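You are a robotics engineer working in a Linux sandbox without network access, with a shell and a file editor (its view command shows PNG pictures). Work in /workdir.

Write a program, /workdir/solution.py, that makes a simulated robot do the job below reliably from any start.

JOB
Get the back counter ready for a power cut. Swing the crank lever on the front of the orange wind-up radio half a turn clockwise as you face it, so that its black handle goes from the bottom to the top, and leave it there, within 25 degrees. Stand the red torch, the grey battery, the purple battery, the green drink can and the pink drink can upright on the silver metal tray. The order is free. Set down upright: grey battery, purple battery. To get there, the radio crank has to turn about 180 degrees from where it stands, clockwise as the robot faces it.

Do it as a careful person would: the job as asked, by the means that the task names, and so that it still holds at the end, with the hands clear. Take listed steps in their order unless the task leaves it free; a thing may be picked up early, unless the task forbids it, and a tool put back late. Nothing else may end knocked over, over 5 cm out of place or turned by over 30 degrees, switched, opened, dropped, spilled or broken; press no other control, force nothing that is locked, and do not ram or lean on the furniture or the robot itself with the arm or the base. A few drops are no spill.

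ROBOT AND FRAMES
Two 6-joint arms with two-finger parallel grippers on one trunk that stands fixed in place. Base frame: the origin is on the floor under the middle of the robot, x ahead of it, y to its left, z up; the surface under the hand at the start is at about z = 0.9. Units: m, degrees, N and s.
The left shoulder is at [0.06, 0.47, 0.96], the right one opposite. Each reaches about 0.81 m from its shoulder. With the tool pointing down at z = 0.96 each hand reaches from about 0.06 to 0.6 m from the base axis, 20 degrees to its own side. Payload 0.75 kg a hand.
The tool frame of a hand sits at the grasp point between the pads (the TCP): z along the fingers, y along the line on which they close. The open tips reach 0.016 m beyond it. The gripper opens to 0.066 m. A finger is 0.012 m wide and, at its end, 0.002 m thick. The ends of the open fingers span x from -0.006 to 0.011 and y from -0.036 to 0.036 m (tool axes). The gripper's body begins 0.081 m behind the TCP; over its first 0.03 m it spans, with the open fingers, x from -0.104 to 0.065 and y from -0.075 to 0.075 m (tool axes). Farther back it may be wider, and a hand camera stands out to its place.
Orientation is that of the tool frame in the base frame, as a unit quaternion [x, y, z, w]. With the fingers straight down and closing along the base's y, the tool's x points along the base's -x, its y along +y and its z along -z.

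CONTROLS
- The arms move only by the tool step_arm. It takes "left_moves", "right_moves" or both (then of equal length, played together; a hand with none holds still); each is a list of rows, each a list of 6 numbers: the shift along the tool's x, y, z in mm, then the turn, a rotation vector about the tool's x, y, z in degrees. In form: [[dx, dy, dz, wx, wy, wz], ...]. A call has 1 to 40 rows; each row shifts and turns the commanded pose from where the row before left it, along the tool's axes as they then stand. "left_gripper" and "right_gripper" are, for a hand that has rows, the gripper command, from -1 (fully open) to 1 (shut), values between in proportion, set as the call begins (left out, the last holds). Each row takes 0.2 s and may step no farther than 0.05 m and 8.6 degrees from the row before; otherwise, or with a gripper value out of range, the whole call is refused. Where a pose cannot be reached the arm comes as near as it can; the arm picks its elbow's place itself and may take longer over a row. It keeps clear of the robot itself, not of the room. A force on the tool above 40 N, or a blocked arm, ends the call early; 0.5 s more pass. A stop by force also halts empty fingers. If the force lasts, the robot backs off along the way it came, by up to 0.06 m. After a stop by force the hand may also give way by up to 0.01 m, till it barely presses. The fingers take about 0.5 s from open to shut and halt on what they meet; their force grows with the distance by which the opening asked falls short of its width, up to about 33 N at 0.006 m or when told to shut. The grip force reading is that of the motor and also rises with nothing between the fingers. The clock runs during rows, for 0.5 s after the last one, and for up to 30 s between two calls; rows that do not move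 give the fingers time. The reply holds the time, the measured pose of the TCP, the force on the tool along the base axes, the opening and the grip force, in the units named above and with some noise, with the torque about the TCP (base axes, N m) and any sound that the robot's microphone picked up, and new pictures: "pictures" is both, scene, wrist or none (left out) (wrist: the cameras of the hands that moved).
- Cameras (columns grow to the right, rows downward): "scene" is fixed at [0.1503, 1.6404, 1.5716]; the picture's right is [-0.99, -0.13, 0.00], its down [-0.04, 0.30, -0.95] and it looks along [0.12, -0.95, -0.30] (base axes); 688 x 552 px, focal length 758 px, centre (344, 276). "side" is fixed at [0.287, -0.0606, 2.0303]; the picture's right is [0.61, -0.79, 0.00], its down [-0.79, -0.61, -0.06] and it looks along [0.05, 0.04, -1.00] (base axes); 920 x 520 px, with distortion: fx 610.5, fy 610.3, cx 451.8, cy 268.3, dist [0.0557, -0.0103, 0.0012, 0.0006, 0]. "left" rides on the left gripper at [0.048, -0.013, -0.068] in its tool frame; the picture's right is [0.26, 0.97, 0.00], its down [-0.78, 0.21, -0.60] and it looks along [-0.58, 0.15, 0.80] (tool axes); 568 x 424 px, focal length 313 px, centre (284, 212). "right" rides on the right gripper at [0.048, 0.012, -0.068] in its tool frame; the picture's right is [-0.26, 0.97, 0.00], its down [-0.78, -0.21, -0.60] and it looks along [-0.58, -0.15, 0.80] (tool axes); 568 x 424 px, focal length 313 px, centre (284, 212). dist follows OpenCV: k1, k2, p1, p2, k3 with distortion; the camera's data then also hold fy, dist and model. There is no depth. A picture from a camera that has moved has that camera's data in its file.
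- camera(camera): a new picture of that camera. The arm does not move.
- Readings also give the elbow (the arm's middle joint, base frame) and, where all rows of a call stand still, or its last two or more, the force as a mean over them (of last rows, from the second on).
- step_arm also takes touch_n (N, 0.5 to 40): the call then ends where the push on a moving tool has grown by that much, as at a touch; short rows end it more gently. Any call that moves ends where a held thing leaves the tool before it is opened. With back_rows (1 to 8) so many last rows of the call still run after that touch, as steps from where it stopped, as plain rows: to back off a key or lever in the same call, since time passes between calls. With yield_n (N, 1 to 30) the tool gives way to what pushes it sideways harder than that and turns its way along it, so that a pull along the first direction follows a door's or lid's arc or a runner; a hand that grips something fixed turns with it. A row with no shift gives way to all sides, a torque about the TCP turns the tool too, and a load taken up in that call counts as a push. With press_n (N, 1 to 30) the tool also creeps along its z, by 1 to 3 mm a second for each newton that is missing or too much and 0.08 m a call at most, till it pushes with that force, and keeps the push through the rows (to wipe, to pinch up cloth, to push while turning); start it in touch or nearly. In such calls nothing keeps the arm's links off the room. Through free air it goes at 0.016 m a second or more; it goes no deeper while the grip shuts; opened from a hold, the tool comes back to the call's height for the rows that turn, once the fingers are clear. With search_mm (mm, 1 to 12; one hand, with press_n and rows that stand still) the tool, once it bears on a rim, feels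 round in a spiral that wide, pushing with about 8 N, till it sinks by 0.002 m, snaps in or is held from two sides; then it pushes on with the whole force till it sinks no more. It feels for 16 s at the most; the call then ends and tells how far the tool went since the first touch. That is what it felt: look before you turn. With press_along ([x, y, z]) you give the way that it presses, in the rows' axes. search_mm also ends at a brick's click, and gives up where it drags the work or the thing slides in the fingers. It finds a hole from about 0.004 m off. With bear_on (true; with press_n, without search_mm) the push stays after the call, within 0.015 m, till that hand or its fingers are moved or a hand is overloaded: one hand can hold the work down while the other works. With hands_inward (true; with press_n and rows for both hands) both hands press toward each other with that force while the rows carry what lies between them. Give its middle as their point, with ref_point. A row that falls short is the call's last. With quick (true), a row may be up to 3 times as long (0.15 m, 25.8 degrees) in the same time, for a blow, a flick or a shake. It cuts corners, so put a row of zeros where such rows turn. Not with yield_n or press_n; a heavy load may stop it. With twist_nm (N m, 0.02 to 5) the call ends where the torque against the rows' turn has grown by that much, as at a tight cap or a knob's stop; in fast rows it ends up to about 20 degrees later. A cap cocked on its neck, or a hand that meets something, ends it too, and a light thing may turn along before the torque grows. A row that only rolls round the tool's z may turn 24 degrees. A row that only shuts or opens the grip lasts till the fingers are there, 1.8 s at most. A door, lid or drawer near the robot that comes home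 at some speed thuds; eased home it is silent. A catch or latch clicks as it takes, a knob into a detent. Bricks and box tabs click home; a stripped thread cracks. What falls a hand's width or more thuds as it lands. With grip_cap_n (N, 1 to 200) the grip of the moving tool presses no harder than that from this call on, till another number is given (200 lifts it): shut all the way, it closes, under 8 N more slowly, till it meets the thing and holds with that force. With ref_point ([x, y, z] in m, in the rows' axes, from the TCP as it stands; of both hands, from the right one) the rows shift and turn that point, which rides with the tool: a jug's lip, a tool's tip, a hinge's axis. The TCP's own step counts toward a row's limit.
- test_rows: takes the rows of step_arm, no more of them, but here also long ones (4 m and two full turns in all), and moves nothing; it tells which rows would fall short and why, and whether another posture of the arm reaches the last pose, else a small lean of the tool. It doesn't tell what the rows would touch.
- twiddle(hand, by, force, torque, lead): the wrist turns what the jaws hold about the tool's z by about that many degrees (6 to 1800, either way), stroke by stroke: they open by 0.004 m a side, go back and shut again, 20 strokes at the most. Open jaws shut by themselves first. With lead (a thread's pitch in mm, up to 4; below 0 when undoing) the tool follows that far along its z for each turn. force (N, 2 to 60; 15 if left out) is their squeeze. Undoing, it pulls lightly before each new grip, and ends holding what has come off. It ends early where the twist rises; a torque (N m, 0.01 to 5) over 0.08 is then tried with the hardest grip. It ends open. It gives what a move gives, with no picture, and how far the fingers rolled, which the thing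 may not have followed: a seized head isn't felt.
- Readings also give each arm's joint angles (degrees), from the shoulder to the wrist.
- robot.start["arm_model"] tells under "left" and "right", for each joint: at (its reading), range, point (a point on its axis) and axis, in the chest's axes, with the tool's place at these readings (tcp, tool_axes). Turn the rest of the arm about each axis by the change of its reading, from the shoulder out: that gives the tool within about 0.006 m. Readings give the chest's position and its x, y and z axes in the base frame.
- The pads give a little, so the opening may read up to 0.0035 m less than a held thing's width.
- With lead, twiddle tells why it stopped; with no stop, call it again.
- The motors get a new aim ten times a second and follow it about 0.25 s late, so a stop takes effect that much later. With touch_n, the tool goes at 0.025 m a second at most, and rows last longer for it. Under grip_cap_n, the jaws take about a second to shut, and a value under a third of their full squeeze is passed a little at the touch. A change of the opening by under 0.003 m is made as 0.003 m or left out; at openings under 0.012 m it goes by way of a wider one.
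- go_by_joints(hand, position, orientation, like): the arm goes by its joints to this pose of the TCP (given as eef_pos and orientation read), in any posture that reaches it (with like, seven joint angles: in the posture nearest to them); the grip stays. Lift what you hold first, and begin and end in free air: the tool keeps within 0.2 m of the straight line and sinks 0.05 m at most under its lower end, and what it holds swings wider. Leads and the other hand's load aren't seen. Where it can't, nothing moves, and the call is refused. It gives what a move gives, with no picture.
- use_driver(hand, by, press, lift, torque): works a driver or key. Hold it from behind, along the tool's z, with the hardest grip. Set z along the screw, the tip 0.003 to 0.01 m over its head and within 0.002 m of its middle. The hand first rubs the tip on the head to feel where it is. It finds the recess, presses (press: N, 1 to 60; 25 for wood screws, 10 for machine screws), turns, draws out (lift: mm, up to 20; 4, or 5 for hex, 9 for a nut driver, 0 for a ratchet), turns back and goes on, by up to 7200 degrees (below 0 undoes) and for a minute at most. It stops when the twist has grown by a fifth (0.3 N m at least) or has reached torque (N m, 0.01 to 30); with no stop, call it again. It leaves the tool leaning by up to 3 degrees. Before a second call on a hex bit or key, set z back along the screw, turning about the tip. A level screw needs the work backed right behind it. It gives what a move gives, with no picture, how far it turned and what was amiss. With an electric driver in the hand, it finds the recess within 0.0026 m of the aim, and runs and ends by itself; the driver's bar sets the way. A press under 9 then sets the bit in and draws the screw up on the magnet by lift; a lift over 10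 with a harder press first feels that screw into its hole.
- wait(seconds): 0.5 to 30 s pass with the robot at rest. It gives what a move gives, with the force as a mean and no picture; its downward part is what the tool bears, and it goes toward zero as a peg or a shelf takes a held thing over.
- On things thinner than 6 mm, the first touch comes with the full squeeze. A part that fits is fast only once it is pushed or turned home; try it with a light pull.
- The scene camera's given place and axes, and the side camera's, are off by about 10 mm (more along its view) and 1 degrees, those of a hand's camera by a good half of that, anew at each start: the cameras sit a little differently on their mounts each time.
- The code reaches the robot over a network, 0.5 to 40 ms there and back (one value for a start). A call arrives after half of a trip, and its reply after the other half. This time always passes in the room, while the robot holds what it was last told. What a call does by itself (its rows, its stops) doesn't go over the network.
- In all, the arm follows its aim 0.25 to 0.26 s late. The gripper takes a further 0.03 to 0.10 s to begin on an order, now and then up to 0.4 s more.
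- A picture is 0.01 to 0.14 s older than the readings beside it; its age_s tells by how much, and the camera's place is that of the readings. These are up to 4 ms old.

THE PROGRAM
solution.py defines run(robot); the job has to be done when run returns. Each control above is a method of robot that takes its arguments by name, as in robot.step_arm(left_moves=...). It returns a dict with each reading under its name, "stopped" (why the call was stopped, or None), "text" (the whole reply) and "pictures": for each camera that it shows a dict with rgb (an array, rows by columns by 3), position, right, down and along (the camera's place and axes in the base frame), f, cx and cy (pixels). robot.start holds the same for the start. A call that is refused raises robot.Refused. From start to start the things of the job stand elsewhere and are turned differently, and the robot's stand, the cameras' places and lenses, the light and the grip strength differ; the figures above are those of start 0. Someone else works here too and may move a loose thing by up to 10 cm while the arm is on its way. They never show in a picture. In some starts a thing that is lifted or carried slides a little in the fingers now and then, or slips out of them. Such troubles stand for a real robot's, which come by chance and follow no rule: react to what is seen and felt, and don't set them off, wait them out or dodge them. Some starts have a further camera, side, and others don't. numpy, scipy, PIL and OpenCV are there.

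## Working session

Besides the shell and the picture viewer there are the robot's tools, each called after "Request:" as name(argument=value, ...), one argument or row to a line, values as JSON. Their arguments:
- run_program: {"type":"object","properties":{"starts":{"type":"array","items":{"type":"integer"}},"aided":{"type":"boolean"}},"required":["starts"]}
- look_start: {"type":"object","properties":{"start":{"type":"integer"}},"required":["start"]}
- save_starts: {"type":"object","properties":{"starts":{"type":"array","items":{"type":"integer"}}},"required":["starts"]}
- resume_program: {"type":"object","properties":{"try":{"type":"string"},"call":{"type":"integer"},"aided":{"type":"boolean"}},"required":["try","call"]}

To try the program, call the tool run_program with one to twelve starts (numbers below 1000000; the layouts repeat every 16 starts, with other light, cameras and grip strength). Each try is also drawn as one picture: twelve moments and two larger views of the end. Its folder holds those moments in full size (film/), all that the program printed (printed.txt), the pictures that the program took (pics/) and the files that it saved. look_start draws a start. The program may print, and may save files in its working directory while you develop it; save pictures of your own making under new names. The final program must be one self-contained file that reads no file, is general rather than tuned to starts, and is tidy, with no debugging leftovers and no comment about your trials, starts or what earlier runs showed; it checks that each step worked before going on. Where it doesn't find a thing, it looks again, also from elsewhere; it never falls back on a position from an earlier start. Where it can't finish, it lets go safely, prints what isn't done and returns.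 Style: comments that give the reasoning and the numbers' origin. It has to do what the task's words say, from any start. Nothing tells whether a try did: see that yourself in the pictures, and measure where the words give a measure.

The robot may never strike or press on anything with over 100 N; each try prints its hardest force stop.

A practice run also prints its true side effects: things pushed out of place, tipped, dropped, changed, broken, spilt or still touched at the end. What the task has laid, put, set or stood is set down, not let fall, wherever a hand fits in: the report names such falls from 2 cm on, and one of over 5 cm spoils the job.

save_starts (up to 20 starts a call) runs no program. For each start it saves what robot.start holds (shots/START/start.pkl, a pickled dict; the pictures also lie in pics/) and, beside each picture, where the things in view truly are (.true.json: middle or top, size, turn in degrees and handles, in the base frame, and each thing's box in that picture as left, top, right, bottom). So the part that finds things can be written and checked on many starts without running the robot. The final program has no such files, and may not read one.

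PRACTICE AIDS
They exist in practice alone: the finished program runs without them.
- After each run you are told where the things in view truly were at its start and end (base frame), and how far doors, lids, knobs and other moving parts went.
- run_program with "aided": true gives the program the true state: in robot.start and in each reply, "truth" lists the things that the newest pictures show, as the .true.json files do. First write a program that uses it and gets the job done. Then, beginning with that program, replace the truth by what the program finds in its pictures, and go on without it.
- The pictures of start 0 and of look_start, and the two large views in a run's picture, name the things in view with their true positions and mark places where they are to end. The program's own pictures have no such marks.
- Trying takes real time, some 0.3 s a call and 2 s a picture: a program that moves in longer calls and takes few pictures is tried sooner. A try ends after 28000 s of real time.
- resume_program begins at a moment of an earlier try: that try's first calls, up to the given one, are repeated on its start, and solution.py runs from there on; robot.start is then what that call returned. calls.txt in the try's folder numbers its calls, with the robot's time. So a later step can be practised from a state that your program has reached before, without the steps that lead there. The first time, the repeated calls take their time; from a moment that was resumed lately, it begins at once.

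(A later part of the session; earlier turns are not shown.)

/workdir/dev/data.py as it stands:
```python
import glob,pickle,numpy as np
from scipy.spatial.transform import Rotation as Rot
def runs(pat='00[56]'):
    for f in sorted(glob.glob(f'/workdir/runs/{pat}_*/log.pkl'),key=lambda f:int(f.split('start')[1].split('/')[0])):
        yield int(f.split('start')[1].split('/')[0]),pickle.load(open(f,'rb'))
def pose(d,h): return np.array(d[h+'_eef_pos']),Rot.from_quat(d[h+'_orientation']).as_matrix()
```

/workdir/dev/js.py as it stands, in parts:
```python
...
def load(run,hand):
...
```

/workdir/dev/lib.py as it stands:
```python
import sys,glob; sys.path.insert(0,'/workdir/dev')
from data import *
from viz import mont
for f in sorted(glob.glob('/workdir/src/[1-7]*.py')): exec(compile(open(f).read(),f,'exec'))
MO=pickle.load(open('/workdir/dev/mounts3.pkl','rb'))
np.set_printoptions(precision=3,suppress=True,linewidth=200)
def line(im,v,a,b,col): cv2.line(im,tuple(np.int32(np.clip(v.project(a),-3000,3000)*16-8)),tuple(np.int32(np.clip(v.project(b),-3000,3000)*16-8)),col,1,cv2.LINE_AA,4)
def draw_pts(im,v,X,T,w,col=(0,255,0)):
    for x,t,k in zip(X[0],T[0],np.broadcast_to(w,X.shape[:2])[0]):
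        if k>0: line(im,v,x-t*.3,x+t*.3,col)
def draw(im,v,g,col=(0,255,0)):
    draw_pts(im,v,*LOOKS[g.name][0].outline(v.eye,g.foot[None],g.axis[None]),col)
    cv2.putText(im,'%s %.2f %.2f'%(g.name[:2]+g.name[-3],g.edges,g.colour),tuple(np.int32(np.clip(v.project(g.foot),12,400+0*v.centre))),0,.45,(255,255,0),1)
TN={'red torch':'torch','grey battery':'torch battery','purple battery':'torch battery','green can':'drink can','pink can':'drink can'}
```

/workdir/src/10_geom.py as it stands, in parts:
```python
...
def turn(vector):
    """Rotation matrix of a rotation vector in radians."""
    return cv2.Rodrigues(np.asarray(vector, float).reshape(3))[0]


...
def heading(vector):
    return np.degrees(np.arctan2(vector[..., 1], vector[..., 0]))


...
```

View /workdir/runs/022_start32/film.png

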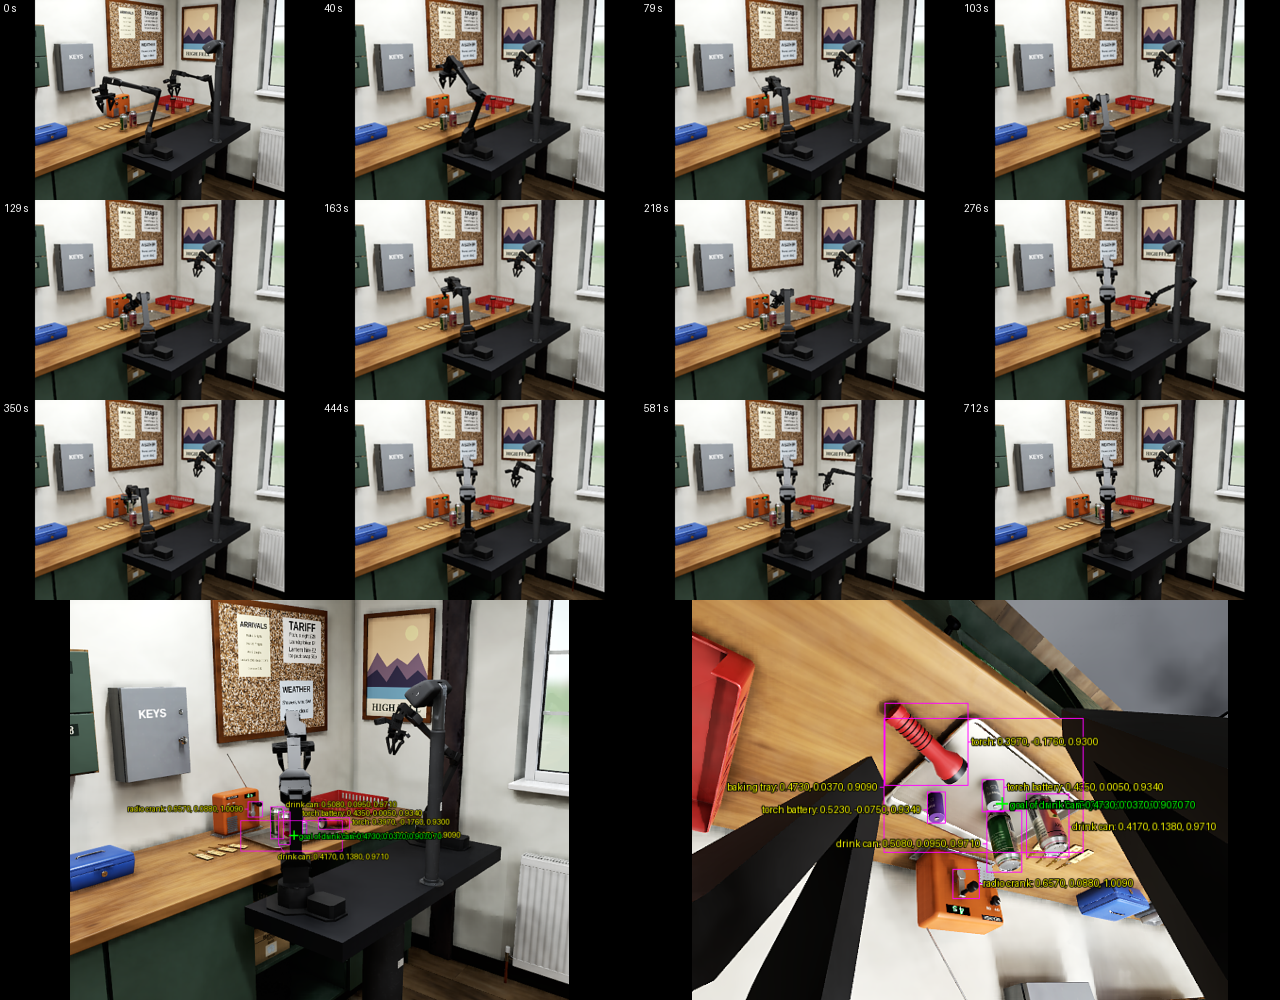

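```bash
cd /workdir && cut -c1-170 runs/022_start32/trace.txt | sed -n 136,330p | grep -v "set_down/shift\|wind t"; cat > tools/truthlog.py <<'E'
import pickle,sys,numpy as np,glob
L=pickle.load(open(glob.glob('/workdir/runs/%s*/log.pkl'%sys.argv[1])[0],'rb')); last={}
for i,(n,kw,r) in enumerate(L):
    for t in r.get('truth') or []:
        if t['name'] not in ('torch','torch battery','drink can','baking tray'): continue
        c=np.array(t['centre']); old=last.setdefault(t['name'],[])
        if not any(np.linalg.norm(c-o)<.004 for o in old):
            old.append(c); print(i+1,'t%.0f'%r['time'],t['name'],c,'tilt',t.get('tilt'),'yaw',t.get('yaw'))
E
python tools/truthlog.py 022_start32
```

```text
[108]    l swing_crank/leave_handle t240 (626 91 1029.2) lag (0.2 0.1 0.1) r0.4 F 6,-7,8 w20.3 g8
[109]    l leave_handle/fingers t242 (626 92 1023.5) lag (-0.1 0.2 -5.6) r0.4 F 3,-1,5 w52.1 g0
[110]    l swing_crank/leave_handle t244 (571 102 1039.2) lag (3.7 -1.2 -28.5) r2.5 F 16,-14,-2 w52.1 g0 off (1.5 1.1 -16.9)
[111]    l swing_crank/travel t247 (559 96 1063.8) lag (-1.1 1.7 -10.6) r1.2 F -13,18,-6 w52.1 g0 off (-0.2 0.7 -11.4)
[112]    l swing_crank/look t248 (559 96 1063.8) lag (-1.1 1.7 -10.6) r1.2 F -16,17,-5 w52.1 g0
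[112] radio 0.59 183 (693.6 93.4 985.0) handle (627.3 91.4 1036.0) 183.9 (4.3 4.4 1.0) tilt [-0.5 -0.6 -0.2] bias [-2.1 -1.8 -4.2]
[112] PLAN 0.90 ['grey br', 'red tor', 'green l', 'purpler', 'pink cl'] [ 0.313 -0.39   0.94  17.503 35.     0.   ] [ 0.435  0.008  0.94  51.843 35.     0.   ]
[113]    l park/travel t255 (198 324 1266.8) lag (-0.6 0.8 -3.6) r0.3 F -2,6,-17 w52.1 g0 off (0.5 -0.3 -3.2)
[114]    r preview/travel t261 (238 -414 1118.3) lag (-4.1 -2.1 -2.7) r1.6 F -7,-0,-12 w65.9 g0 off (-2.8 -1.6 -1.7)
[115]    r preview/look t262 (238 -414 1118.3) lag (-4.1 -2.1 -2.7) r1.6 F -8,-1,-12 w65.9 g0
[115] see red torch 1.06 seen 0.55 rng 0.33 at (391.7 -251.2) err (12.6 -7.7) tilt 0 axis [0.5 0.1] bias [ 2.5 -0.8  3. ]
[115] see grey battery 1.15 seen 1.00 rng 0.27 at (311.1 -391.8) err (2.3 -6.4) tilt 0 axis [-0.5 -0. ] bias [ 2.5 -0.8  3. ]
[115] see purple battery 1.25 seen 1.00 rng 0.43 at (516.9 -327.0) err (14.0 -13.7) tilt 0 axis [-0.3 -0.8] bias [ 2.5 -0.8  3. ]
[115] PLAN 0.90 ['grey br', 'red tor', 'green l', 'purpler', 'pink cl'] [ 0.311 -0.392  0.94  17.31  35.     0.   ] [ 0.435  0.008  0.94  51.843 35.     0.   ]
[116]    r move_thing/fingers t265 (238 -415 1118.7) lag (-4.3 -2.5 -2.3) r1.4 F -7,-4,-12 w54.0 g0
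[117]    r move_thing/travel t268 (266 -405 991.5) lag (-0.7 0.6 1.2) r1.1 F 4,-1,7 w54.0 g0 off (-2.2 0.1 2.0)
[118]    r move_thing/look t268 (266 -405 991.2) lag (-0.8 0.5 0.9) r1.1 F 6,-0,6 w54.0 g0
[118] see grey battery 1.25 seen 1.00 rng 0.15 at (311.6 -389.6) err (3.8 -2.8) tilt 0 axis [-0.  -0.7] bias [ 2.4 -0.8  2.8]
[118] see purple battery 1.17 seen 1.00 rng 0.35 at (518.5 -323.3) err (16.6 -6.9) tilt 0 axis [ 0.5 -0.7] bias [ 2.4 -0.8  2.8]
[119]    r move_thing/pick t272 (309 -388 980.8) lag (-3.9 -0.1 -2.2) r1.0 F -8,-4,-2 w54.0 g0 off (-2.5 0.4 -1.4)
[120]    r settle/shift t272 (310 -388 980.1) lag (-5.3 -0.2 -2.9) r1.0 F -12,-2,-4 w54.0 g0 off (-3.8 0.3 -2.1)
[121]    r pick/look t273 (310 -388 980.1) lag (-5.3 -0.2 -2.9) r1.0 F -12,-2,-4 w54.0 g0
[122]    r pick/shift t276 (312 -388 938.3) lag (-0.0 1.4 4.1) r1.6 F -1,0,9 w54.0 g0 off (-1.8 0.8 0.6)
[123]    r pick/fingers t279 (312 -388 938.1) lag (-0.1 1.5 3.9) r1.7 F 1,-0,8 w32.1 g18
[123] hover check 1.05 seen 0.66 side (2.8) ahead (0.2) up (0.5) roll -6.4 floor (898.1)
[124]    r rise/shift t280 (312 -388 972.5) lag (-4.1 -0.2 -10.0) r1.3 F 4,1,-14 w32.1 g18 off (-2.3 0.4 -0.2)
[126]    r move_thing/carry t292 (434 8 977.4) lag (-2.9 -1.2 1.8) r0.2 F -14,-19,-6 w32.1 g18 off (-1.6 0.4 4.3)
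[127]    l carry/look t293 (198 324 1266.9) lag (-0.6 0.7 -3.5) r0.3 F -3,6,-16 w52.1 g0
[127] carried at (39.3)
[134] contact (2.8)
[135]    r let_go/fingers t301 (434 8 935.9) lag (-0.7 1.3 10.2) r1.0 F -1,-1,3 w54.0 g0
[136]    r rise/shift t304 (433 8 970.4) lag (-2.3 -0.2 -23.0) r2.3 F -1,-2,-11 w54.0 g0 off (-1.9 0.2 -6.9)
[137]    r rise/shift t305 (433 8 984.8) lag (-2.2 0.3 -23.6) r2.3 F -1,-1,-9 w54.0 g0 off (-2.1 0.4 -7.5)
[138]    r move_thing/let_go t306 (407 -27 995.3) lag (0.7 0.6 -13.6) r1.5 F 14,18,2 w54.0 g0 off (-0.7 -1.1 -3.1)
[139]    r let_go/look t307 (407 -27 995.3) lag (0.7 0.6 -13.6) r1.5 F 15,17,2 w54.0 g0
[139] see grey battery 1.07 seen 1.00 rng 0.15 at (436.2 8.6) err (1.6 3.1) tilt 0 axis [0.  0.1] bias [ 2.4 -0.8  2.8]
[139] PLAN 0.71 ['green l', 'red tor', 'purpler', 'pink cl'] [  0.364   0.403   0.995 -42.445  45.      0.   ] [  0.516   0.089   0.995 -39.889  45.      0.   ]
[140]    r park/travel t314 (183 -320 1270.7) lag (-5.0 -5.4 0.3) r1.2 F -6,-6,-20 w54.0 g0 off (-4.0 -4.2 0.7)
[141]    l preview/travel t320 (246 429 1117.0) lag (-1.9 0.8 -4.0) r0.2 F -3,1,-8 w52.1 g0 off (-0.6 0.5 -3.0)
[142]    l preview/look t321 (246 429 1117.0) lag (-1.9 0.8 -4.0) r0.2 F -4,1,-8 w52.1 g0
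[142] see green can 1.05 seen 1.00 rng 0.28 at (371.4 408.6) err (8.7 1.5) tilt 0 axis [0.6 0.8] bias [-2.  -1.9 -4.3]
[142] see pink can 0.74 seen 0.37 rng 0.31 at (376.0 302.5) err (10.1 0.1) tilt 0 axis [1.2 1.2] bias [-2.  -1.9 -4.3]
[142] PLAN 0.69 ['green l', 'red tor', 'purpler', 'pink cl'] [  0.371   0.409   0.995 -26.156  45.      0.   ] [  0.516   0.089   0.995 -39.889  45.      0.   ]
[143]    l move_thing/fingers t325 (245 430 1116.9) lag (-2.5 1.0 -4.1) r0.5 F -7,1,-10 w65.9 g0
[144]    l move_thing/travel t328 (327 430 1061.3) lag (-1.1 0.7 -0.0) r0.5 F -1,-2,7 w65.9 g0 off (-1.5 0.6 -3.7)
[145]    l move_thing/look t328 (327 430 1061.3) lag (-1.1 0.7 -0.0) r0.5 F -1,-0,8 w65.9 g0
[145] see green can 0.90 seen 0.58 rng 0.18 at (370.7 403.8) err (6.3 -6.8) tilt 0 axis [-0.6  0.7] bias [-1.9 -1.9 -4.3]
[146]    l move_thing/pick t332 (368 402 1048.4) lag (-4.5 1.6 -7.2) r1.2 F -10,4,-5 w65.9 g0 off (-3.0 1.5 -6.5)
[147]    l settle/shift t333 (372 401 1053.9) lag (-3.3 2.0 -6.9) r0.8 F -9,2,-8 w65.9 g0 off (-1.7 2.0 -6.2)
[148]    l pick/look t333 (372 401 1053.9) lag (-3.3 2.0 -6.9) r0.8 F -9,1,-8 w65.9 g0
[149]    l pick/shift t337 (371 400 989.8) lag (-0.8 0.7 -1.3) r0.4 F 3,2,7 w65.9 g0 off (-2.1 0.8 -5.3)
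[150]    l pick/fingers t339 (372 400 990.0) lag (-0.4 0.6 -1.1) r0.1 F -0,1,6 w55.9 g19
[150] hover check 0.78 seen 0.30 side (0.1) ahead (-3.7) up (0.3) roll 5.0 floor (895.0)
[151]    l rise/shift t341 (371 399 1026.9) lag (-3.1 0.3 -17.2) r2.6 F 2,-2,-14 w55.9 g18 off (-2.2 0.4 -3.2)
[153]    l move_thing/carry t353 (518 91 1018.2) lag (0.7 2.7 -10.1) r1.5 F 4,-1,3 w55.9 g19 off (1.2 2.2 -6.8)
[154]    r carry/look t354 (183 -320 1270.8) lag (-4.9 -5.3 0.4) r1.2 F -5,-4,-18 w54.0 g0
[154] carried at (28.2)
[161] contact (1.9)
[162]    l let_go/fingers t362 (517 91 989.5) lag (0.6 3.1 -4.5) r0.5 F 3,-2,6 w65.9 g0
[163]    l rise/shift t364 (516 89 1041.7) lag (1.0 -0.6 -32.4) r3.3 F 0,-1,-8 w65.9 g0 off (-0.2 0.3 -16.5)
[164]    l rise/shift t366 (517 88 1056.7) lag (1.8 -1.8 -32.6) r3.4 F -1,1,-8 w65.9 g0 off (0.3 -0.6 -16.7)
[165]    l move_thing/let_go t367 (482 120 1056.6) lag (1.9 -1.3 -23.3) r2.8 F 15,-13,4 w65.9 g0 off (-0.9 0.9 -13.3)
[166]    l let_go/look t368 (482 120 1056.6) lag (1.9 -1.3 -23.3) r2.8 F 14,-13,4 w65.9 g0
[166] see green can 0.86 seen 0.60 rng 0.17 at (517.0 92.5) err (8.2 -1.4) tilt 0 axis [0.5 0.6] bias [-1.9 -1.9 -4.2]
[166] PLAN 0.56 ['red tor', 'purpler', 'pink cl'] [ 0.392 -0.251  1.035 33.404 45.     0.   ] [ 0.49  -0.065  1.035 43.292 45.     0.   ]
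[167]    l park/travel t375 (198 326 1267.2) lag (-0.0 2.2 -3.2) r0.3 F -4,7,-17 w65.9 g0 off (1.1 1.1 -2.8)
[168]    r preview/travel t379 (288 -320 1122.7) lag (-3.7 -2.4 6.2) r1.4 F -1,1,7 w54.0 g0 off (-3.6 -2.4 2.7)
[169]    r preview/look t380 (288 -320 1122.7) lag (-3.7 -2.4 6.2) r1.4 F -0,0,7 w54.0 g0
[169] see purple battery 1.36 seen 0.51 rng 0.38 at (519.5 -323.2) err (17.7 -9.0) tilt 0 axis [0.8 0.1] bias [ 2.4 -0.8  2.8]
[169] SETBACK the red torch doesn't show where it was
[170]    r look_for/travel t382 (288 -320 1130.3) lag (-4.6 -3.1 -0.3) r0.8 F -9,-5,-12 w54.0 g0 off (-3.2 -2.2 0.3)
[171]    r look_for/look t383 (288 -320 1130.3) lag (-4.6 -3.1 -0.3) r0.8 F -8,-5,-11 w54.0 g0
[171] see purple battery 1.31 seen 0.60 rng 0.38 at (517.2 -321.6) err (11.5 -5.8) tilt 0 axis [-0.3  1. ] bias [ 2.5 -0.9  2.8]
[172]    r look_for/travel t386 (348 -281 1181.6) lag (-3.5 -3.4 1.9) r0.9 F -14,-11,-16 w54.0 g0 off (-2.2 -2.5 1.6)
[173]    r look_for/look t387 (348 -281 1181.6) lag (-3.5 -3.4 1.9) r0.9 F -15,-11,-17 w54.0 g0
[173] see purple battery 1.28 seen 0.47 rng 0.38 at (514.7 -323.2) err (8.5 -11.1) tilt 0 axis [-0.4 -0.3] bias [ 2.5 -0.9  2.8]
[174]    r park/travel t392 (183 -320 1270.7) lag (-4.6 -5.5 0.3) r1.0 F -6,-5,-18 w54.0 g0 off (-3.6 -4.3 0.7)
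[175]    l look_for/travel t397 (278 0 1121.6) lag (1.0 2.4 -7.6) r1.1 F -10,21,-15 w65.9 g0 off (1.6 1.2 -8.4)
[176]    l look_for/look t398 (278 0 1121.7) lag (0.9 2.4 -7.5) r1.1 F -9,22,-15 w65.9 g0
[176] see grey battery 0.85 seen 1.00 rng 0.32 at (437.3 8.6) err (5.7 3.6) tilt 0 axis [ 0.3 -0. ] bias [-1.8 -1.9 -4.3]
[176] see purple battery 1.20 seen 1.00 rng 0.53 at (515.4 -323.0) err (13.8 -8.6) tilt 0 axis [ 0.2 -0.4] bias [-1.8 -1.9 -4.3]
[177]    l look_for/travel t403 (225 113 1173.7) lag (-0.0 1.5 -5.7) r0.7 F -8,19,-18 w65.9 g0 off (0.6 0.2 -6.3)
[178]    l look_for/look t403 (225 113 1173.7) lag (-0.0 1.4 -5.7) r0.7 F -8,19,-18 w65.9 g0
[178] see grey battery 0.77 seen 1.00 rng 0.42 at (438.3 8.9) err (7.8 5.4) tilt 0 axis [0.2 0.6] bias [-1.9 -2.  -4.3]
[178] see purple battery 1.23 seen 1.00 rng 0.65 at (515.5 -322.7) err (12.8 -7.9) tilt 0 axis [ 0.1 -0.3] bias [-1.9 -2.  -4.3]
[179]    l look_for/travel t409 (185 291 1176.9) lag (-1.7 2.3 -3.7) r0.4 F -5,5,-13 w65.9 g0 off (-0.8 1.0 -3.1)
[180]    l look_for/look t410 (185 291 1176.9) lag (-1.7 2.3 -3.7) r0.4 F -4,5,-12 w65.9 g0
[180] see grey battery 0.63 seen 1.00 rng 0.53 at (438.8 9.2) err (7.9 6.3) tilt 0 axis [0.3 0.8] bias [-1.9 -2.  -4.3]
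[180] see green can 0.81 seen 1.00 rng 0.52 at (517.9 92.6) err (15.0 -1.7) tilt 0 axis [0.2 0.3] bias [-1.9 -2.  -4.3]
[180] see pink can 0.75 seen 0.68 rng 0.37 at (377.6 306.7) err (11.7 9.4) tilt 0 axis [-0.9  1.5] bias [-1.9 -2.  -4.3]
[181]    l look_for/travel t415 (343 188 1174.3) lag (-1.3 1.5 -5.3) r0.9 F -11,10,-13 w65.9 g0 off (-0.2 0.4 -5.7)
[182]    l look_for/look t415 (343 188 1174.3) lag (-1.3 1.5 -5.3) r0.9 F -11,9,-13 w65.9 g0
[182] see grey battery 0.68 seen 1.00 rng 0.40 at (439.5 9.3) err (7.3 4.9) tilt 0 axis [0.8 0.6] bias [-1.8 -1.9 -4.3]
[182] see green can 0.85 seen 1.00 rng 0.37 at (517.4 93.8) err (7.7 2.6) tilt 0 axis [-0.1  0.8] bias [-1.8 -1.9 -4.3]
[183]    l look_for/travel t419 (437 333 1174.8) lag (-0.7 0.2 -4.8) r0.7 F -9,2,-6 w65.9 g0 off (0.7 -0.3 -5.2)
[184]    l look_for/look t420 (437 333 1174.8) lag (-0.7 0.2 -4.8) r0.7 F -9,2,-7 w65.9 g0
[185]    l look_for/travel t424 (265 397 1179.2) lag (3.3 0.5 -4.0) r1.0 F 9,-3,10 w65.9 g0 off (-1.8 2.3 -0.8)
[186]    l look_for/look t424 (265 397 1179.2) lag (3.3 0.5 -4.0) r1.0 F 9,-4,8 w65.9 g0
[186] see pink can 0.97 seen 1.00 rng 0.34 at (376.9 305.7) err (8.2 1.6) tilt 0 axis [0.3 0.8] bias [-1.8 -1.9 -4.3]
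[187]    l look_for/travel t429 (262 545 1179.0) lag (0.5 1.8 -4.2) r0.8 F 3,-0,2 w65.9 g0 off (-4.3 0.1 -1.0)
[188]    l look_for/look t429 (262 545 1179.0) lag (0.5 1.8 -4.2) r0.8 F 2,-1,2 w65.9 g0
[189]    l look_for/travel t433 (455 543 1173.8) lag (-0.0 3.5 -5.8) r1.0 F -18,-2,-15 w65.9 g0 off (1.5 3.7 -6.2)
[190]    l look_for/look t434 (455 543 1173.8) lag (-0.0 3.5 -5.8) r1.0 F -17,-2,-15 w65.9 g0
[191]    l park/travel t440 (198 326 1266.8) lag (-0.4 2.3 -3.6) r0.2 F -3,6,-16 w65.9 g0 off (0.7 1.2 -3.2)
[192]    r look_for/travel t444 (182 -292 1180.5) lag (-4.9 -3.9 -0.1) r1.2 F -5,-7,-14 w54.0 g0 off (-4.0 -2.6 0.5)
[193]    r look_for/look t445 (182 -292 1180.5) lag (-4.9 -3.9 -0.1) r1.2 F -4,-6,-15 w54.0 g0
[193] see grey battery 0.84 seen 1.00 rng 0.55 at (441.0 8.6) err (18.3 -3.0) tilt 0 axis [-1.   0.7] bias [ 2.6 -0.8  2.7]
[193] see purple battery 1.28 seen 0.81 rng 0.48 at (514.2 -323.9) err (8.9 -12.3) tilt 0 axis [-0.9  0.2] bias [ 2.6 -0.8  2.7]
[193] see green can 0.89 seen 1.00 rng 0.63 at (518.7 92.9) err (23.0 -10.9) tilt 0 axis [-0.4 -0.4] bias [ 2.6 -0.8  2.7]
[193] see pink can 0.67 seen 1.00 rng 0.70 at (378.5 299.8) err (17.7 -30.5) tilt 0 axis [-0.4  0.1] bias [ 2.6 -0.8  2.7]
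[194]    r look_for/travel t450 (339 -190 1181.8) lag (-4.8 -3.4 2.2) r0.7 F -11,-11,-12 w54.0 g0 off (-3.7 -2.3 1.8)
[195]    r look_for/look t450 (339 -190 1181.8) lag (-4.8 -3.4 2.2) r0.7 F -11,-11,-12 w54.0 g0
[195] see grey battery 0.91 seen 1.00 rng 0.41 at (442.4 7.9) err (14.8 -0.2) tilt 0 axis [0. 0.] bias [ 2.7 -0.8  2.6]
[195] see purple battery 1.37 seen 1.00 rng 0.38 at (509.4 -321.1) err (-0.1 -3.4) tilt 0 axis [-0.8  1.1] bias [ 2.7 -0.8  2.6]
[195] see green can 1.05 seen 1.00 rng 0.47 at (519.5 92.5) err (15.6 -4.7) tilt 0 axis [-0.3 -0.2] bias [ 2.7 -0.8  2.6]
[196]    r look_for/travel t455 (433 -336 1180.6) lag (-4.1 -2.8 1.0) r0.8 F -15,-5,-14 w54.0 g0 off (-2.7 -2.3 0.6)
[197]    r look_for/look t456 (433 -336 1180.6) lag (-4.1 -2.8 1.0) r0.8 F -15,-4,-14 w54.0 g0
[197] see purple battery 1.26 seen 1.00 rng 0.33 at (507.5 -319.8) err (2.7 -4.5) tilt 0 axis [-0.5 -0.2] bias [ 2.7 -0.8  2.6]
[198]    r look_for/travel t459 (264 -398 1180.9) lag (2.1 -1.5 -2.3) r0.8 F 10,5,10 w54.0 g0 off (-3.0 -3.3 0.9)
[199]    r look_for/look t460 (264 -398 1180.9) lag (2.1 -1.5 -2.3) r0.8 F 9,5,10 w54.0 g0
[199] see purple battery 1.23 seen 1.00 rng 0.44 at (510.0 -320.7) err (11.1 -8.2) tilt 0 axis [-0.3  0.3] bias [ 2.7 -0.8  2.6]
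[200]    r look_for/travel t464 (258 -546 1179.9) lag (-3.7 -2.7 -3.3) r1.4 F -3,3,-5 w54.0 g0 off (-8.5 -1.0 -0.1)
[201]    r look_for/look t465 (258 -546 1179.9) lag (-3.7 -2.7 -3.3) r1.4 F -3,3,-5 w54.0 g0
[202]    r look_for/travel t469 (452 -544 1176.0) lag (-3.6 -3.8 -3.6) r1.5 F -19,2,-16 w54.0 g0 off (-2.1 -4.0 -4.0)
[203]    r look_for/look t470 (452 -544 1176.0) lag (-3.6 -3.8 -3.6) r1.5 F -19,3,-17 w54.0 g0
[203] SETBACK the red torch is nowhere in sight
[204]    r look_for/travel t474 (287 -320 1131.6) lag (-0.3 -0.4 -2.6) r0.8 F 9,7,10 w54.0 g0 off (-4.1 -2.9 1.6)
[205]    r look_for/look t475 (287 -320 1131.6) lag (-0.3 -0.4 -2.6) r0.8 F 9,8,11 w54.0 g0
[205] see purple battery 1.30 seen 0.60 rng 0.38 at (513.0 -319.9) err (13.5 -4.8) tilt 0 axis [0.4 0.7] bias [ 2.7 -0.8  2.6]
[206]    r look_for/travel t478 (349 -282 1180.4) lag (-2.4 -3.6 0.7) r1.0 F -14,-9,-17 w54.0 g0 off (-1.1 -2.7 0.4)
[207]    r look_for/look t479 (349 -282 1180.3) lag (-2.4 -3.6 0.6) r0.9 F -14,-9,-17 w54.0 g0
[207] see purple battery 1.28 seen 0.49 rng 0.38 at (509.6 -321.4) err (2.4 -9.3) tilt 0 axis [-1.5 -0.2] bias [ 2.7 -0.8  2.6]
[208]    r park/travel t484 (183 -320 1270.4) lag (-4.8 -5.4 -0.0) r1.1 F -5,-6,-19 w54.0 g0 off (-3.8 -4.2 0.4)
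[209]    l look_for/travel t489 (276 -1 1121.1) lag (-1.4 1.1 -8.1) r1.0 F -10,21,-15 w65.9 g0 off (-0.8 -0.1 -8.9)
[210]    l look_for/look t490 (276 -1 1121.2) lag (-1.4 1.1 -8.0) r1.0 F -11,22,-14 w65.9 g0
[210] see grey battery 0.84 seen 1.00 rng 0.32 at (441.6 8.3) err (4.2 4.4) tilt 0 axis [ 0.1 -0. ] bias [-1.7 -1.9 -4.3]
[210] see purple battery 1.19 seen 1.00 rng 0.52 at (512.5 -319.4) err (15.1 -1.4) tilt 0 axis [1.1 0.4] bias [-1.7 -1.9 -4.3]
[211]    l look_for/travel t494 (224 113 1173.3) lag (-0.3 0.9 -6.1) r0.8 F -9,19,-18 w65.9 g0 off (0.3 -0.4 -6.7)
[212]    l look_for/look t495 (224 113 1173.3) lag (-0.3 0.9 -6.1) r0.8 F -9,18,-18 w65.9 g0
[212] see grey battery 0.75 seen 1.00 rng 0.42 at (441.7 8.8) err (6.8 6.0) tilt 0 axis [-0.   0.4] bias [-1.7 -2.  -4.3]
[212] see purple battery 1.23 seen 1.00 rng 0.65 at (514.5 -320.8) err (17.5 -11.2) tilt 0 axis [ 0.3 -0.6] bias [-1.7 -2.  -4.3]
[213]    l look_for/travel t500 (185 291 1175.8) lag (-2.3 2.2 -4.8) r0.6 F -6,5,-11 w65.9 g0 off (-1.4 0.9 -4.2)
[214]    l look_for/look t501 (185 291 1175.8) lag (-2.3 2.2 -4.8) r0.6 F -5,6,-13 w65.9 g0
[214] see green can 0.82 seen 1.00 rng 0.52 at (519.6 93.3) err (12.5 3.3) tilt 0 axis [0.4 0.5] bias [-1.7 -2.  -4.3]
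[214] see pink can 0.75 seen 0.65 rng 0.38 at (380.7 306.1) err (15.8 11.8) tilt 0 axis [-0.7  1.8] bias [-1.7 -2.  -4.3]
[215]    l look_for/travel t506 (343 187 1172.8) lag (-1.2 1.3 -6.8) r0.9 F -13,11,-16 w65.9 g0 off (-0.1 0.2 -7.2)
[216]    l look_for/look t507 (343 187 1172.8) lag (-1.2 1.3 -6.8) r0.9 F -12,11,-16 w65.9 g0
[216] see grey battery 0.67 seen 1.00 rng 0.39 at (441.6 9.3) err (6.5 6.4) tilt 0 axis [0.5 0.7] bias [-1.7 -1.9 -4.3]
[216] see green can 0.87 seen 1.00 rng 0.36 at (518.1 95.0) err (5.6 4.9) tilt 0 axis [-0.2  0.7] bias [-1.7 -1.9 -4.3]
[217]    l look_for/travel t511 (437 333 1173.4) lag (-0.6 0.2 -6.2) r0.7 F -4,1,-1 w65.9 g0 off (0.8 -0.3 -6.6)
[218]    l look_for/look t511 (437 333 1173.4) lag (-0.6 0.2 -6.2) r0.7 F -3,1,-0 w65.9 g0
[219]    l look_for/travel t515 (265 396 1179.4) lag (3.1 -0.4 -3.8) r0.8 F 9,-4,9 w65.9 g0 off (-2.0 1.4 -0.6)
[220]    l look_for/look t516 (265 396 1179.4) lag (3.1 -0.4 -3.8) r0.8 F 9,-5,10 w65.9 g0
[220] see pink can 0.97 seen 1.00 rng 0.33 at (375.8 306.9) err (2.5 4.8) tilt 0 axis [-0.4  1. ] bias [-1.6 -1.9 -4.4]
[221]    l look_for/travel t520 (263 545 1179.4) lag (0.7 1.7 -3.8) r0.6 F 4,-1,1 w65.9 g0 off (-4.1 -0.0 -0.6)
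[222]    l look_for/look t521 (263 545 1179.4) lag (0.7 1.7 -3.8) r0.6 F 2,-1,2 w65.9 g0
[223]    l look_for/travel t524 (454 543 1173.2) lag (-1.7 2.9 -6.4) r0.9 F -11,-2,-8 w65.9 g0 off (-0.2 3.1 -6.8)
[224]    l look_for/look t525 (454 543 1173.2) lag (-1.7 2.9 -6.4) r0.9 F -12,-1,-9 w65.9 g0
[225]    l park/travel t531 (198 325 1266.5) lag (-0.5 1.4 -3.9) r0.5 F -4,5,-17 w65.9 g0 off (0.6 0.3 -3.5)
[226]    r look_for/travel t536 (182 -293 1181.9) lag (-0.7 0.8 -1.3) r0.2 F 8,6,12 w54.0 g0 off (-3.8 -3.6 1.9)
[227]    r look_for/look t537 (182 -293 1181.9) lag (-0.7 0.8 -1.3) r0.2 F 7,7,13 w54.0 g0
[227] see grey battery 0.86 seen 1.00 rng 0.55 at (443.3 9.1) err (22.5 2.3) tilt 0 axis [-0.4  0.8] bias [ 2.8 -0.8  2.5]
[227] see purple battery 1.26 seen 0.79 rng 0.48 at (514.5 -321.7) err (11.5 -9.3) tilt 0 axis [-0.4  0.7] bias [ 2.8 -0.8  2.5]
[227] see green can 0.92 seen 1.00 rng 0.63 at (519.5 94.3) err (24.5 -6.4) tilt 0 axis [-0.3 -0.4] bias [ 2.8 -0.8  2.5]
[228]    r look_for/travel t542 (340 -189 1182.2) lag (-3.4 -2.8 2.6) r0.6 F -13,-12,-18 w54.0 g0 off (-2.3 -1.7 2.2)
[229]    r look_for/look t543 (340 -189 1182.2) lag (-3.4 -2.8 2.6) r0.6 F -13,-13,-18 w54.0 g0
[229] see grey battery 0.95 seen 1.00 rng 0.41 at (443.8 8.5) err (11.5 0.8) tilt 0 axis [-0.1  0.2] bias [ 2.9 -0.8  2.5]
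[229] see purple battery 1.34 seen 1.00 rng 0.38 at (509.2 -319.3) err (-1.0 -2.1) tilt 0 axis [-0.9  1. ] bias [ 2.9 -0.8  2.5]
[229] see green can 1.04 seen 1.00 rng 0.47 at (520.1 94.5) err (15.5 0.0) tilt 0 axis [-0.3 -0.1] bias [ 2.9 -0.8  2.5]
[230]    r look_for/travel t547 (434 -335 1182.9) lag (-3.5 -2.3 3.3) r0.8 F -6,-2,0 w54.0 g0 off (-2.1 -1.8 2.9)
[231]    r look_for/look t548 (434 -335 1182.9) lag (-3.5 -2.3 3.3) r0.8 F -5,-2,-1 w54.0 g0
[231] see purple battery 1.27 seen 1.00 rng 0.33 at (508.0 -317.9) err (3.8 -2.6) tilt 0 axis [-0.3  0. ] bias [ 2.9 -0.8  2.5]
[232]    r look_for/travel t551 (264 -398 1180.5) lag (2.1 -1.5 -2.7) r1.0 F 10,4,11 w54.0 g0 off (-3.0 -3.3 0.5)
[233]    r look_for/look t552 (264 -398 1180.5) lag (2.1 -1.5 -2.7) r1.0 F 10,4,11 w54.0 g0
[233] see purple battery 1.24 seen 1.00 rng 0.44 at (510.1 -317.9) err (10.5 -3.8) tilt 0 axis [-0.6  0.7] bias [ 2.9 -0.8  2.4]
[234]    r look_for/travel t556 (259 -546 1181.4) lag (-3.2 -2.1 -1.8) r1.5 F 2,1,6 w54.0 g0 off (-8.0 -0.4 1.4)
[235]    r look_for/look t557 (259 -546 1181.3) lag (-3.2 -2.1 -1.9) r1.5 F 2,0,6 w54.0 g0
[236]    r look_for/travel t561 (452 -543 1175.9) lag (-3.1 -3.7 -3.7) r1.5 F -18,3,-17 w54.0 g0 off (-1.6 -3.9 -4.1)
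[237]    r look_for/look t561 (452 -543 1175.9) lag (-3.1 -3.7 -3.7) r1.5 F -18,3,-18 w54.0 g0
[237] SETBACK the red torch is nowhere in sight
[237] PLAN 0.56 ['purpler', 'pink cl'] [ 0.51  -0.318  0.94  63.673 25.     0.   ] [ 0.49  -0.065  0.94  73.292 25.     0.   ]
1 t0 torch battery [ 0.308 -0.386  0.93 ] tilt 0 yaw -103.0
1 t0 baking tray [0.475 0.037 0.909] tilt 0 yaw 82.0
1 t0 torch [ 0.38  -0.243  0.975] tilt 0 yaw 52.0
1 t0 torch battery [ 0.503 -0.314  0.93 ] tilt 0 yaw 45.0
1 t0 drink can [0.364 0.408 0.967] tilt 0 yaw 133.0
1 t0 drink can [0.368 0.303 0.967] tilt 0 yaw -91.0
124 t280 torch battery [ 0.308 -0.389  0.965] tilt 1 yaw -101.0
125 t289 torch battery [ 0.394 -0.039  0.97 ] tilt 0 yaw -74.0
125 t289 torch [ 0.397 -0.176  0.93 ] tilt 81 yaw 5.0
126 t292 torch battery [0.433 0.004 0.971] tilt 1 yaw -67.0
128 t294 torch battery [0.434 0.004 0.951] tilt 1 yaw -66.0
129 t295 torch battery [0.434 0.004 0.947] tilt 1 yaw -66.0
130 t296 torch battery [0.433 0.004 0.943] tilt 1 yaw -66.0
131 t297 torch battery [0.434 0.004 0.939] tilt 1 yaw -66.0
134 t300 torch battery [0.435 0.005 0.935] tilt 0 yaw -66.0
151 t341 drink can [0.364 0.407 1.005] tilt 1 yaw 133.0
152 t350 drink can [0.533 0.173 1.019] tilt 8 yaw 114.0
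153 t353 drink can [0.509 0.094 0.997] tilt 0 yaw 118.0
155 t355 drink can [0.508 0.095 0.987] tilt 0 yaw 118.0
156 t356 drink can [0.509 0.095 0.983] tilt 0 yaw 118.0
157 t357 drink can [0.509 0.095 0.979] tilt 0 yaw 118.0
158 t358 drink can [0.508 0.095 0.975] tilt 0 yaw 118.0
159 t358 drink can [0.508 0.095 0.971] tilt 0 yaw 118.0
241 t572 torch battery [ 0.445 -0.324  0.93 ] tilt 0 yaw 45.0
254 t598 torch battery [ 0.447 -0.325  0.961] tilt 0 yaw 44.0
255 t599 torch battery [ 0.447 -0.325  0.966] tilt 0 yaw 44.0
256 t608 torch battery [ 0.525 -0.093  0.97 ] tilt 2 yaw 22.0
257 t610 torch battery [ 0.519 -0.078  0.965] tilt 2 yaw 22.0
259 t612 torch battery [ 0.52  -0.076  0.95 ] tilt 1 yaw 22.0
260 t612 torch battery [ 0.52  -0.076  0.945] tilt 1 yaw 22.0
261 t613 torch battery [ 0.521 -0.076  0.941] tilt 1 yaw 22.0
263 t615 torch battery [ 0.521 -0.076  0.935] tilt 1 yaw 22.0
282 t656 drink can [0.37  0.304 1.004] tilt 1 yaw -91.0
283 t661 drink can [0.417 0.139 0.995] tilt 1 yaw -106.0
285 t663 drink can [0.417 0.139 0.987] tilt 1 yaw -106.0
286 t664 drink can [0.417 0.139 0.983] tilt 1 yaw -106.0
287 t665 drink can [0.418 0.139 0.979] tilt 1 yaw -106.0
288 t666 drink can [0.418 0.139 0.975] tilt 1 yaw -106.0
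289 t667 drink can [0.418 0.139 0.971] tilt 1 yaw -106.0
```

```bash
cd /workdir && cat > dev/route.py <<'E'
from lib import *
import glob
def load(run): return pickle.load(open(glob.glob('/workdir/runs/%s*/log.pkl'%run)[0],'rb'))
def rows_path(L,i):
    """commanded path of call i (1-based trace index), from the pose read before"""
    n,kw,r=L[i-1]; hand='left' if 'left_moves' in kw else 'right'; p=L[i-2][2]
    t=np.array(p[hand+'_eef_pos']); R=Rotation.from_quat(p[hand+'_orientation']).as_matrix(); out=[]
    for row in kw[hand+'_moves']:
        t=t+R@np.array(row[:3])/1000; R=R@turn(np.radians(row[3:])); out.append((t,R))
    return hand,out
if __name__=='__main__':
    L=load(sys.argv[1])
    for i in map(int,sys.argv[2:]):
        hand,P=rows_path(L,i); print(i,hand,L[i-1][2][hand+'_eef_pos'],L[i-1][2]['text'][:100])
        for t,R in P[::2]: print('   ',t,'az %.0f lean %.0f'%(heading(R[:,2]),np.degrees(np.arccos(-R[2,2]))))
E
cd dev && python route.py 022_start32 125 126; cd ..;  python tools/truthlog.py 022_start43 | grep -v battery; grep -n -E "hover|contact|carried|SETBACK|STOPPED|box |PLAN" runs/022_start43/trace.txt | cut -c1-170
```

```text
125 right [0.3959, -0.0355, 0.977] time: 289.4
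left_eef_pos: [0.1978, 0.3242, 1.2669]
left_orientation: [0.394, 0.913, -0.04, 0.094]
le
    [ 0.311 -0.383  0.97 ] az 19 lean 36
    [ 0.311 -0.37   0.968] az 20 lean 35
    [ 0.311 -0.356  0.971] az 21 lean 36
    [ 0.31  -0.34   0.973] az 23 lean 36
    [ 0.308 -0.323  0.976] az 24 lean 37
    [ 0.305 -0.305  0.98 ] az 26 lean 37
    [ 0.301 -0.286  0.983] az 27 lean 38
    [ 0.299 -0.268  0.985] az 28 lean 38
    [ 0.308 -0.249  0.983] az 29 lean 38
    [ 0.316 -0.23   0.98 ] az 30 lean 37
    [ 0.324 -0.21   0.978] az 31 lean 37
    [ 0.331 -0.189  0.976] az 32 lean 36
    [ 0.337 -0.168  0.974] az 33 lean 36
    [ 0.342 -0.147  0.972] az 34 lean 35
    [ 0.346 -0.126  0.97 ] az 35 lean 35
    [ 0.349 -0.105  0.968] az 36 lean 34
    [ 0.353 -0.085  0.967] az 37 lean 34
    [ 0.366 -0.07   0.967] az 40 lean 34
    [ 0.378 -0.055  0.967] az 43 lean 35
    [ 0.39  -0.041  0.967] az 45 lean 35
126 right [0.4336, 0.008, 0.9774] time: 291.9
left_eef_pos: [0.1978, 0.3242, 1.2669]
left_orientation: [0.394, 0.913, -0.04, 0.094]
le
    [ 0.401 -0.029  0.977] az 46 lean 36
    [ 0.411 -0.017  0.977] az 48 lean 36
    [ 0.421 -0.006  0.978] az 50 lean 36
    [0.429 0.004 0.978] az 51 lean 36
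    [0.432 0.008 0.978] az 52 lean 36
1 t0 baking tray [ 0.481 -0.014  0.909] tilt 0 yaw 8.0
1 t0 torch [ 0.474 -0.337  0.975] tilt 0 yaw -178.0
1 t0 drink can [0.361 0.348 0.967] tilt 0 yaw 121.0
1 t0 drink can [0.393 0.243 0.967] tilt 0 yaw 161.0
102 t248 torch [ 0.473 -0.337  1.007] tilt 1 yaw -178.0
103 t257 torch [ 0.509 -0.057  1.016] tilt 4 yaw -169.0
104 t259 torch [ 0.534 -0.028  1.012] tilt 1 yaw -168.0
106 t261 torch [ 0.535 -0.028  0.998] tilt 1 yaw -168.0
107 t262 torch [ 0.534 -0.028  0.992] tilt 1 yaw -168.0
108 t263 torch [ 0.534 -0.028  0.988] tilt 1 yaw -168.0
109 t264 torch [ 0.535 -0.027  0.984] tilt 1 yaw -168.0
110 t264 torch [ 0.535 -0.027  0.98 ] tilt 1 yaw -168.0
154 t356 drink can [0.363 0.35  1.005] tilt 1 yaw 122.0
155 t365 drink can [0.555 0.12  1.028] tilt 5 yaw 108.0
156 t368 drink can [0.549 0.078 0.997] tilt 0 yaw 118.0
158 t370 drink can [0.549 0.079 0.987] tilt 0 yaw 119.0
161 t374 drink can [0.55  0.078 0.971] tilt 0 yaw 119.0
202 t472 drink can [0.395 0.243 1.002] tilt 1 yaw 161.0
203 t478 drink can [0.43  0.025 1.005] tilt 1 yaw 173.0
205 t481 drink can [0.431 0.025 0.985] tilt 1 yaw 173.0
206 t482 drink can [0.431 0.025 0.981] tilt 1 yaw 173.0
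207 t482 drink can [0.431 0.025 0.977] tilt 1 yaw 173.0
208 t483 drink can [0.43  0.026 0.972] tilt 1 yaw 173.0
234 t552 drink can [0.551 0.078 1.006] tilt 1 yaw 118.0
235 t560 drink can [0.319 0.051 1.02 ] tilt 1 yaw 129.0
236 t563 drink can [0.269 0.    1.007] tilt 1 yaw 121.0
238 t565 drink can [ 0.269 -0.002  0.988] tilt 0 yaw 121.0
241 t569 drink can [ 0.265 -0.003  0.984] tilt 4 yaw 120.0
242 t572 drink can [0.265 0.006 0.632] tilt 86 yaw 103.0
243 t573 drink can [0.136 0.123 0.074] tilt 90 yaw -137.0
18:[9] box tray 2.18 [0.477 0.001 0.196] (-3.8 15.2) 3.2
19:[9] box basket 0.68 [ 0.632 -0.679  0.112]
20:[9] box cash box 0.66 [0.687 0.755 0.018]
28:[15] box tray 0.66 [ 0.48  -0.003  0.171] (-1.3 10.8) 1.8
29:[15] box tray 0.49 [ 0.464 -0.01   0.135] (-17.4 3.5) -0.2
30:[15] PLAN 9.67 ['crankr', 'red tor', 'grey br', 'purpler', 'green l', 'pink cl'] None None
34:[17] PLAN 5.69 ['crankr', 'red tor', 'grey br', 'purpler', 'green l', 'pink cl'] None None
111:[85] SETBACK the crank's handle slipped out
117:[90] PLAN 1.27 ['crankr', 'red tor', 'grey br', 'purpler', 'green l', 'pink cl'] None None
121:[92] PLAN 1.01 ['red tor', 'grey br', 'purpler', 'green l', 'pink cl'] [ 0.479 -0.329  1.035 18.571 45.     0.   ] [ 0.477 -0.039  1.035 45.937 45.     0.   ]
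127:[94] PLAN 0.97 ['red tor', 'green l', 'purpler', 'grey br', 'pink cl'] [ 0.476 -0.334  1.035 33.05  55.     0.   ] [ 0.538 -0.03   1.035 42.608 55.     0.   ]
136:[101] hover check 0.58 seen 0.30 side (-2.4) ahead (-2.0) up (-1.4) roll 1.2 floor (905.9)
140:[105] carried at (35.1)
148:[112] contact (2.0)
155:[117] PLAN 0.82 ['purpler', 'green l', 'grey br', 'pink cl'] [ 0.553 -0.261  0.94  22.963 35.     0.   ] [ 0.451 -0.077  0.94  75.17  35.     0.   ]
160:[119] PLAN 0.82 ['purpler', 'green l', 'grey br', 'pink cl'] [ 0.55  -0.263  0.94  22.914 35.     0.   ] [ 0.451 -0.077  0.94  75.17  35.     0.   ]
170:[127] hover check 1.27 seen 0.72 side (-0.2) ahead (-0.3) up (0.6) roll 1.8 floor (898.2)
175:[131] carried at (36.6)
182:[137] contact (6.9)
190:[142] PLAN 0.62 ['green l', 'pink cl', 'grey br'] [  0.358   0.356   0.995 -35.993  45.      0.   ] [  0.554   0.073   0.995 -38.795  45.      0.   ]
196:[145] PLAN 0.62 ['green l', 'pink cl', 'grey br'] [  0.365   0.352   0.995 -36.117  45.      0.   ] [  0.554   0.073   0.995 -38.795  45.      0.   ]
207:[153] hover check 0.81 seen 0.36 side (-1.7) ahead (-5.0) up (2.8) roll 1.9 floor (897.4)
211:[157] carried at (29.3)
215:[160] contact (17.2)
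223:[165] PLAN 0.32 ['grey br', 'pink cl'] [ 0.503 -0.421  0.94  -8.679 35.     0.   ] [ 0.353 -0.059  0.94  39.532 35.     0.   ]
228:[168] PLAN 0.32 ['grey br', 'pink cl'] [ 0.502 -0.422  0.94  -8.793 35.     0.   ] [ 0.353 -0.059  0.94  39.532 35.     0.   ]
238:[176] hover check 1.22 seen 0.74 side (-0.1) ahead (0.7) up (-0.0) roll 1.9 floor (896.6)
242:[180] carried at (36.4)
249:[186] contact (4.4)
259:[191] PLAN 0.10 ['pink cl'] [  0.401   0.25    0.995 -47.77   45.      0.   ] [  0.436   0.021   0.995 -35.077  45.      0.   ]
266:[194] PLAN 0.10 ['pink cl'] [  0.398   0.248   0.995 -48.282  45.      0.   ] [  0.436   0.021   0.995 -35.077  45.      0.   ]
278:[201] hover check 0.69 seen 0.36 side (-0.7) ahead (-3.9) up (1.1) roll 1.6 floor (899.4)
282:[204] carried at (38.6)
289:[210] contact (5.5)
308:[220] box tray 0.46 [ 0.477 -0.004  0.149] (-3.3 9.6) 0.5
309:[220] box tray 0.24 [ 0.326 -0.035  0.151] (-154.0 -20.8) 0.6
314:[222] PLAN 0.32 ['green l'] [  0.556   0.077   0.995 -53.363  45.      0.   ] [  0.273  -0.006   0.995 -50.892  45.      0.   ]
321:[225] PLAN 0.33 ['green l'] [  0.556   0.076   0.995 -53.4    45.      0.   ] [  0.273  -0.006   0.995 -50.892  45.      0.   ]
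331:[232] hover check 0.84 seen 0.38 side (0.2) ahead (-2.0) up (1.5) roll 1.7 floor (902.1)
336:[237] carried at (38.5)
340:[240] contact (16.4)
349:[245] SETBACK the green can doesn't show where it was put
410:[280] SETBACK the green can is nowhere in sight
469:[314] SETBACK the green can is nowhere in sight
480:[320] box tray 0.51 [ 0.471 -0.007  0.156] (-8.5 7.0) 0.9
481:[320] box tray 0.33 [ 0.47  -0.017  0.138] (-10.0 -3.3) -0.1
```

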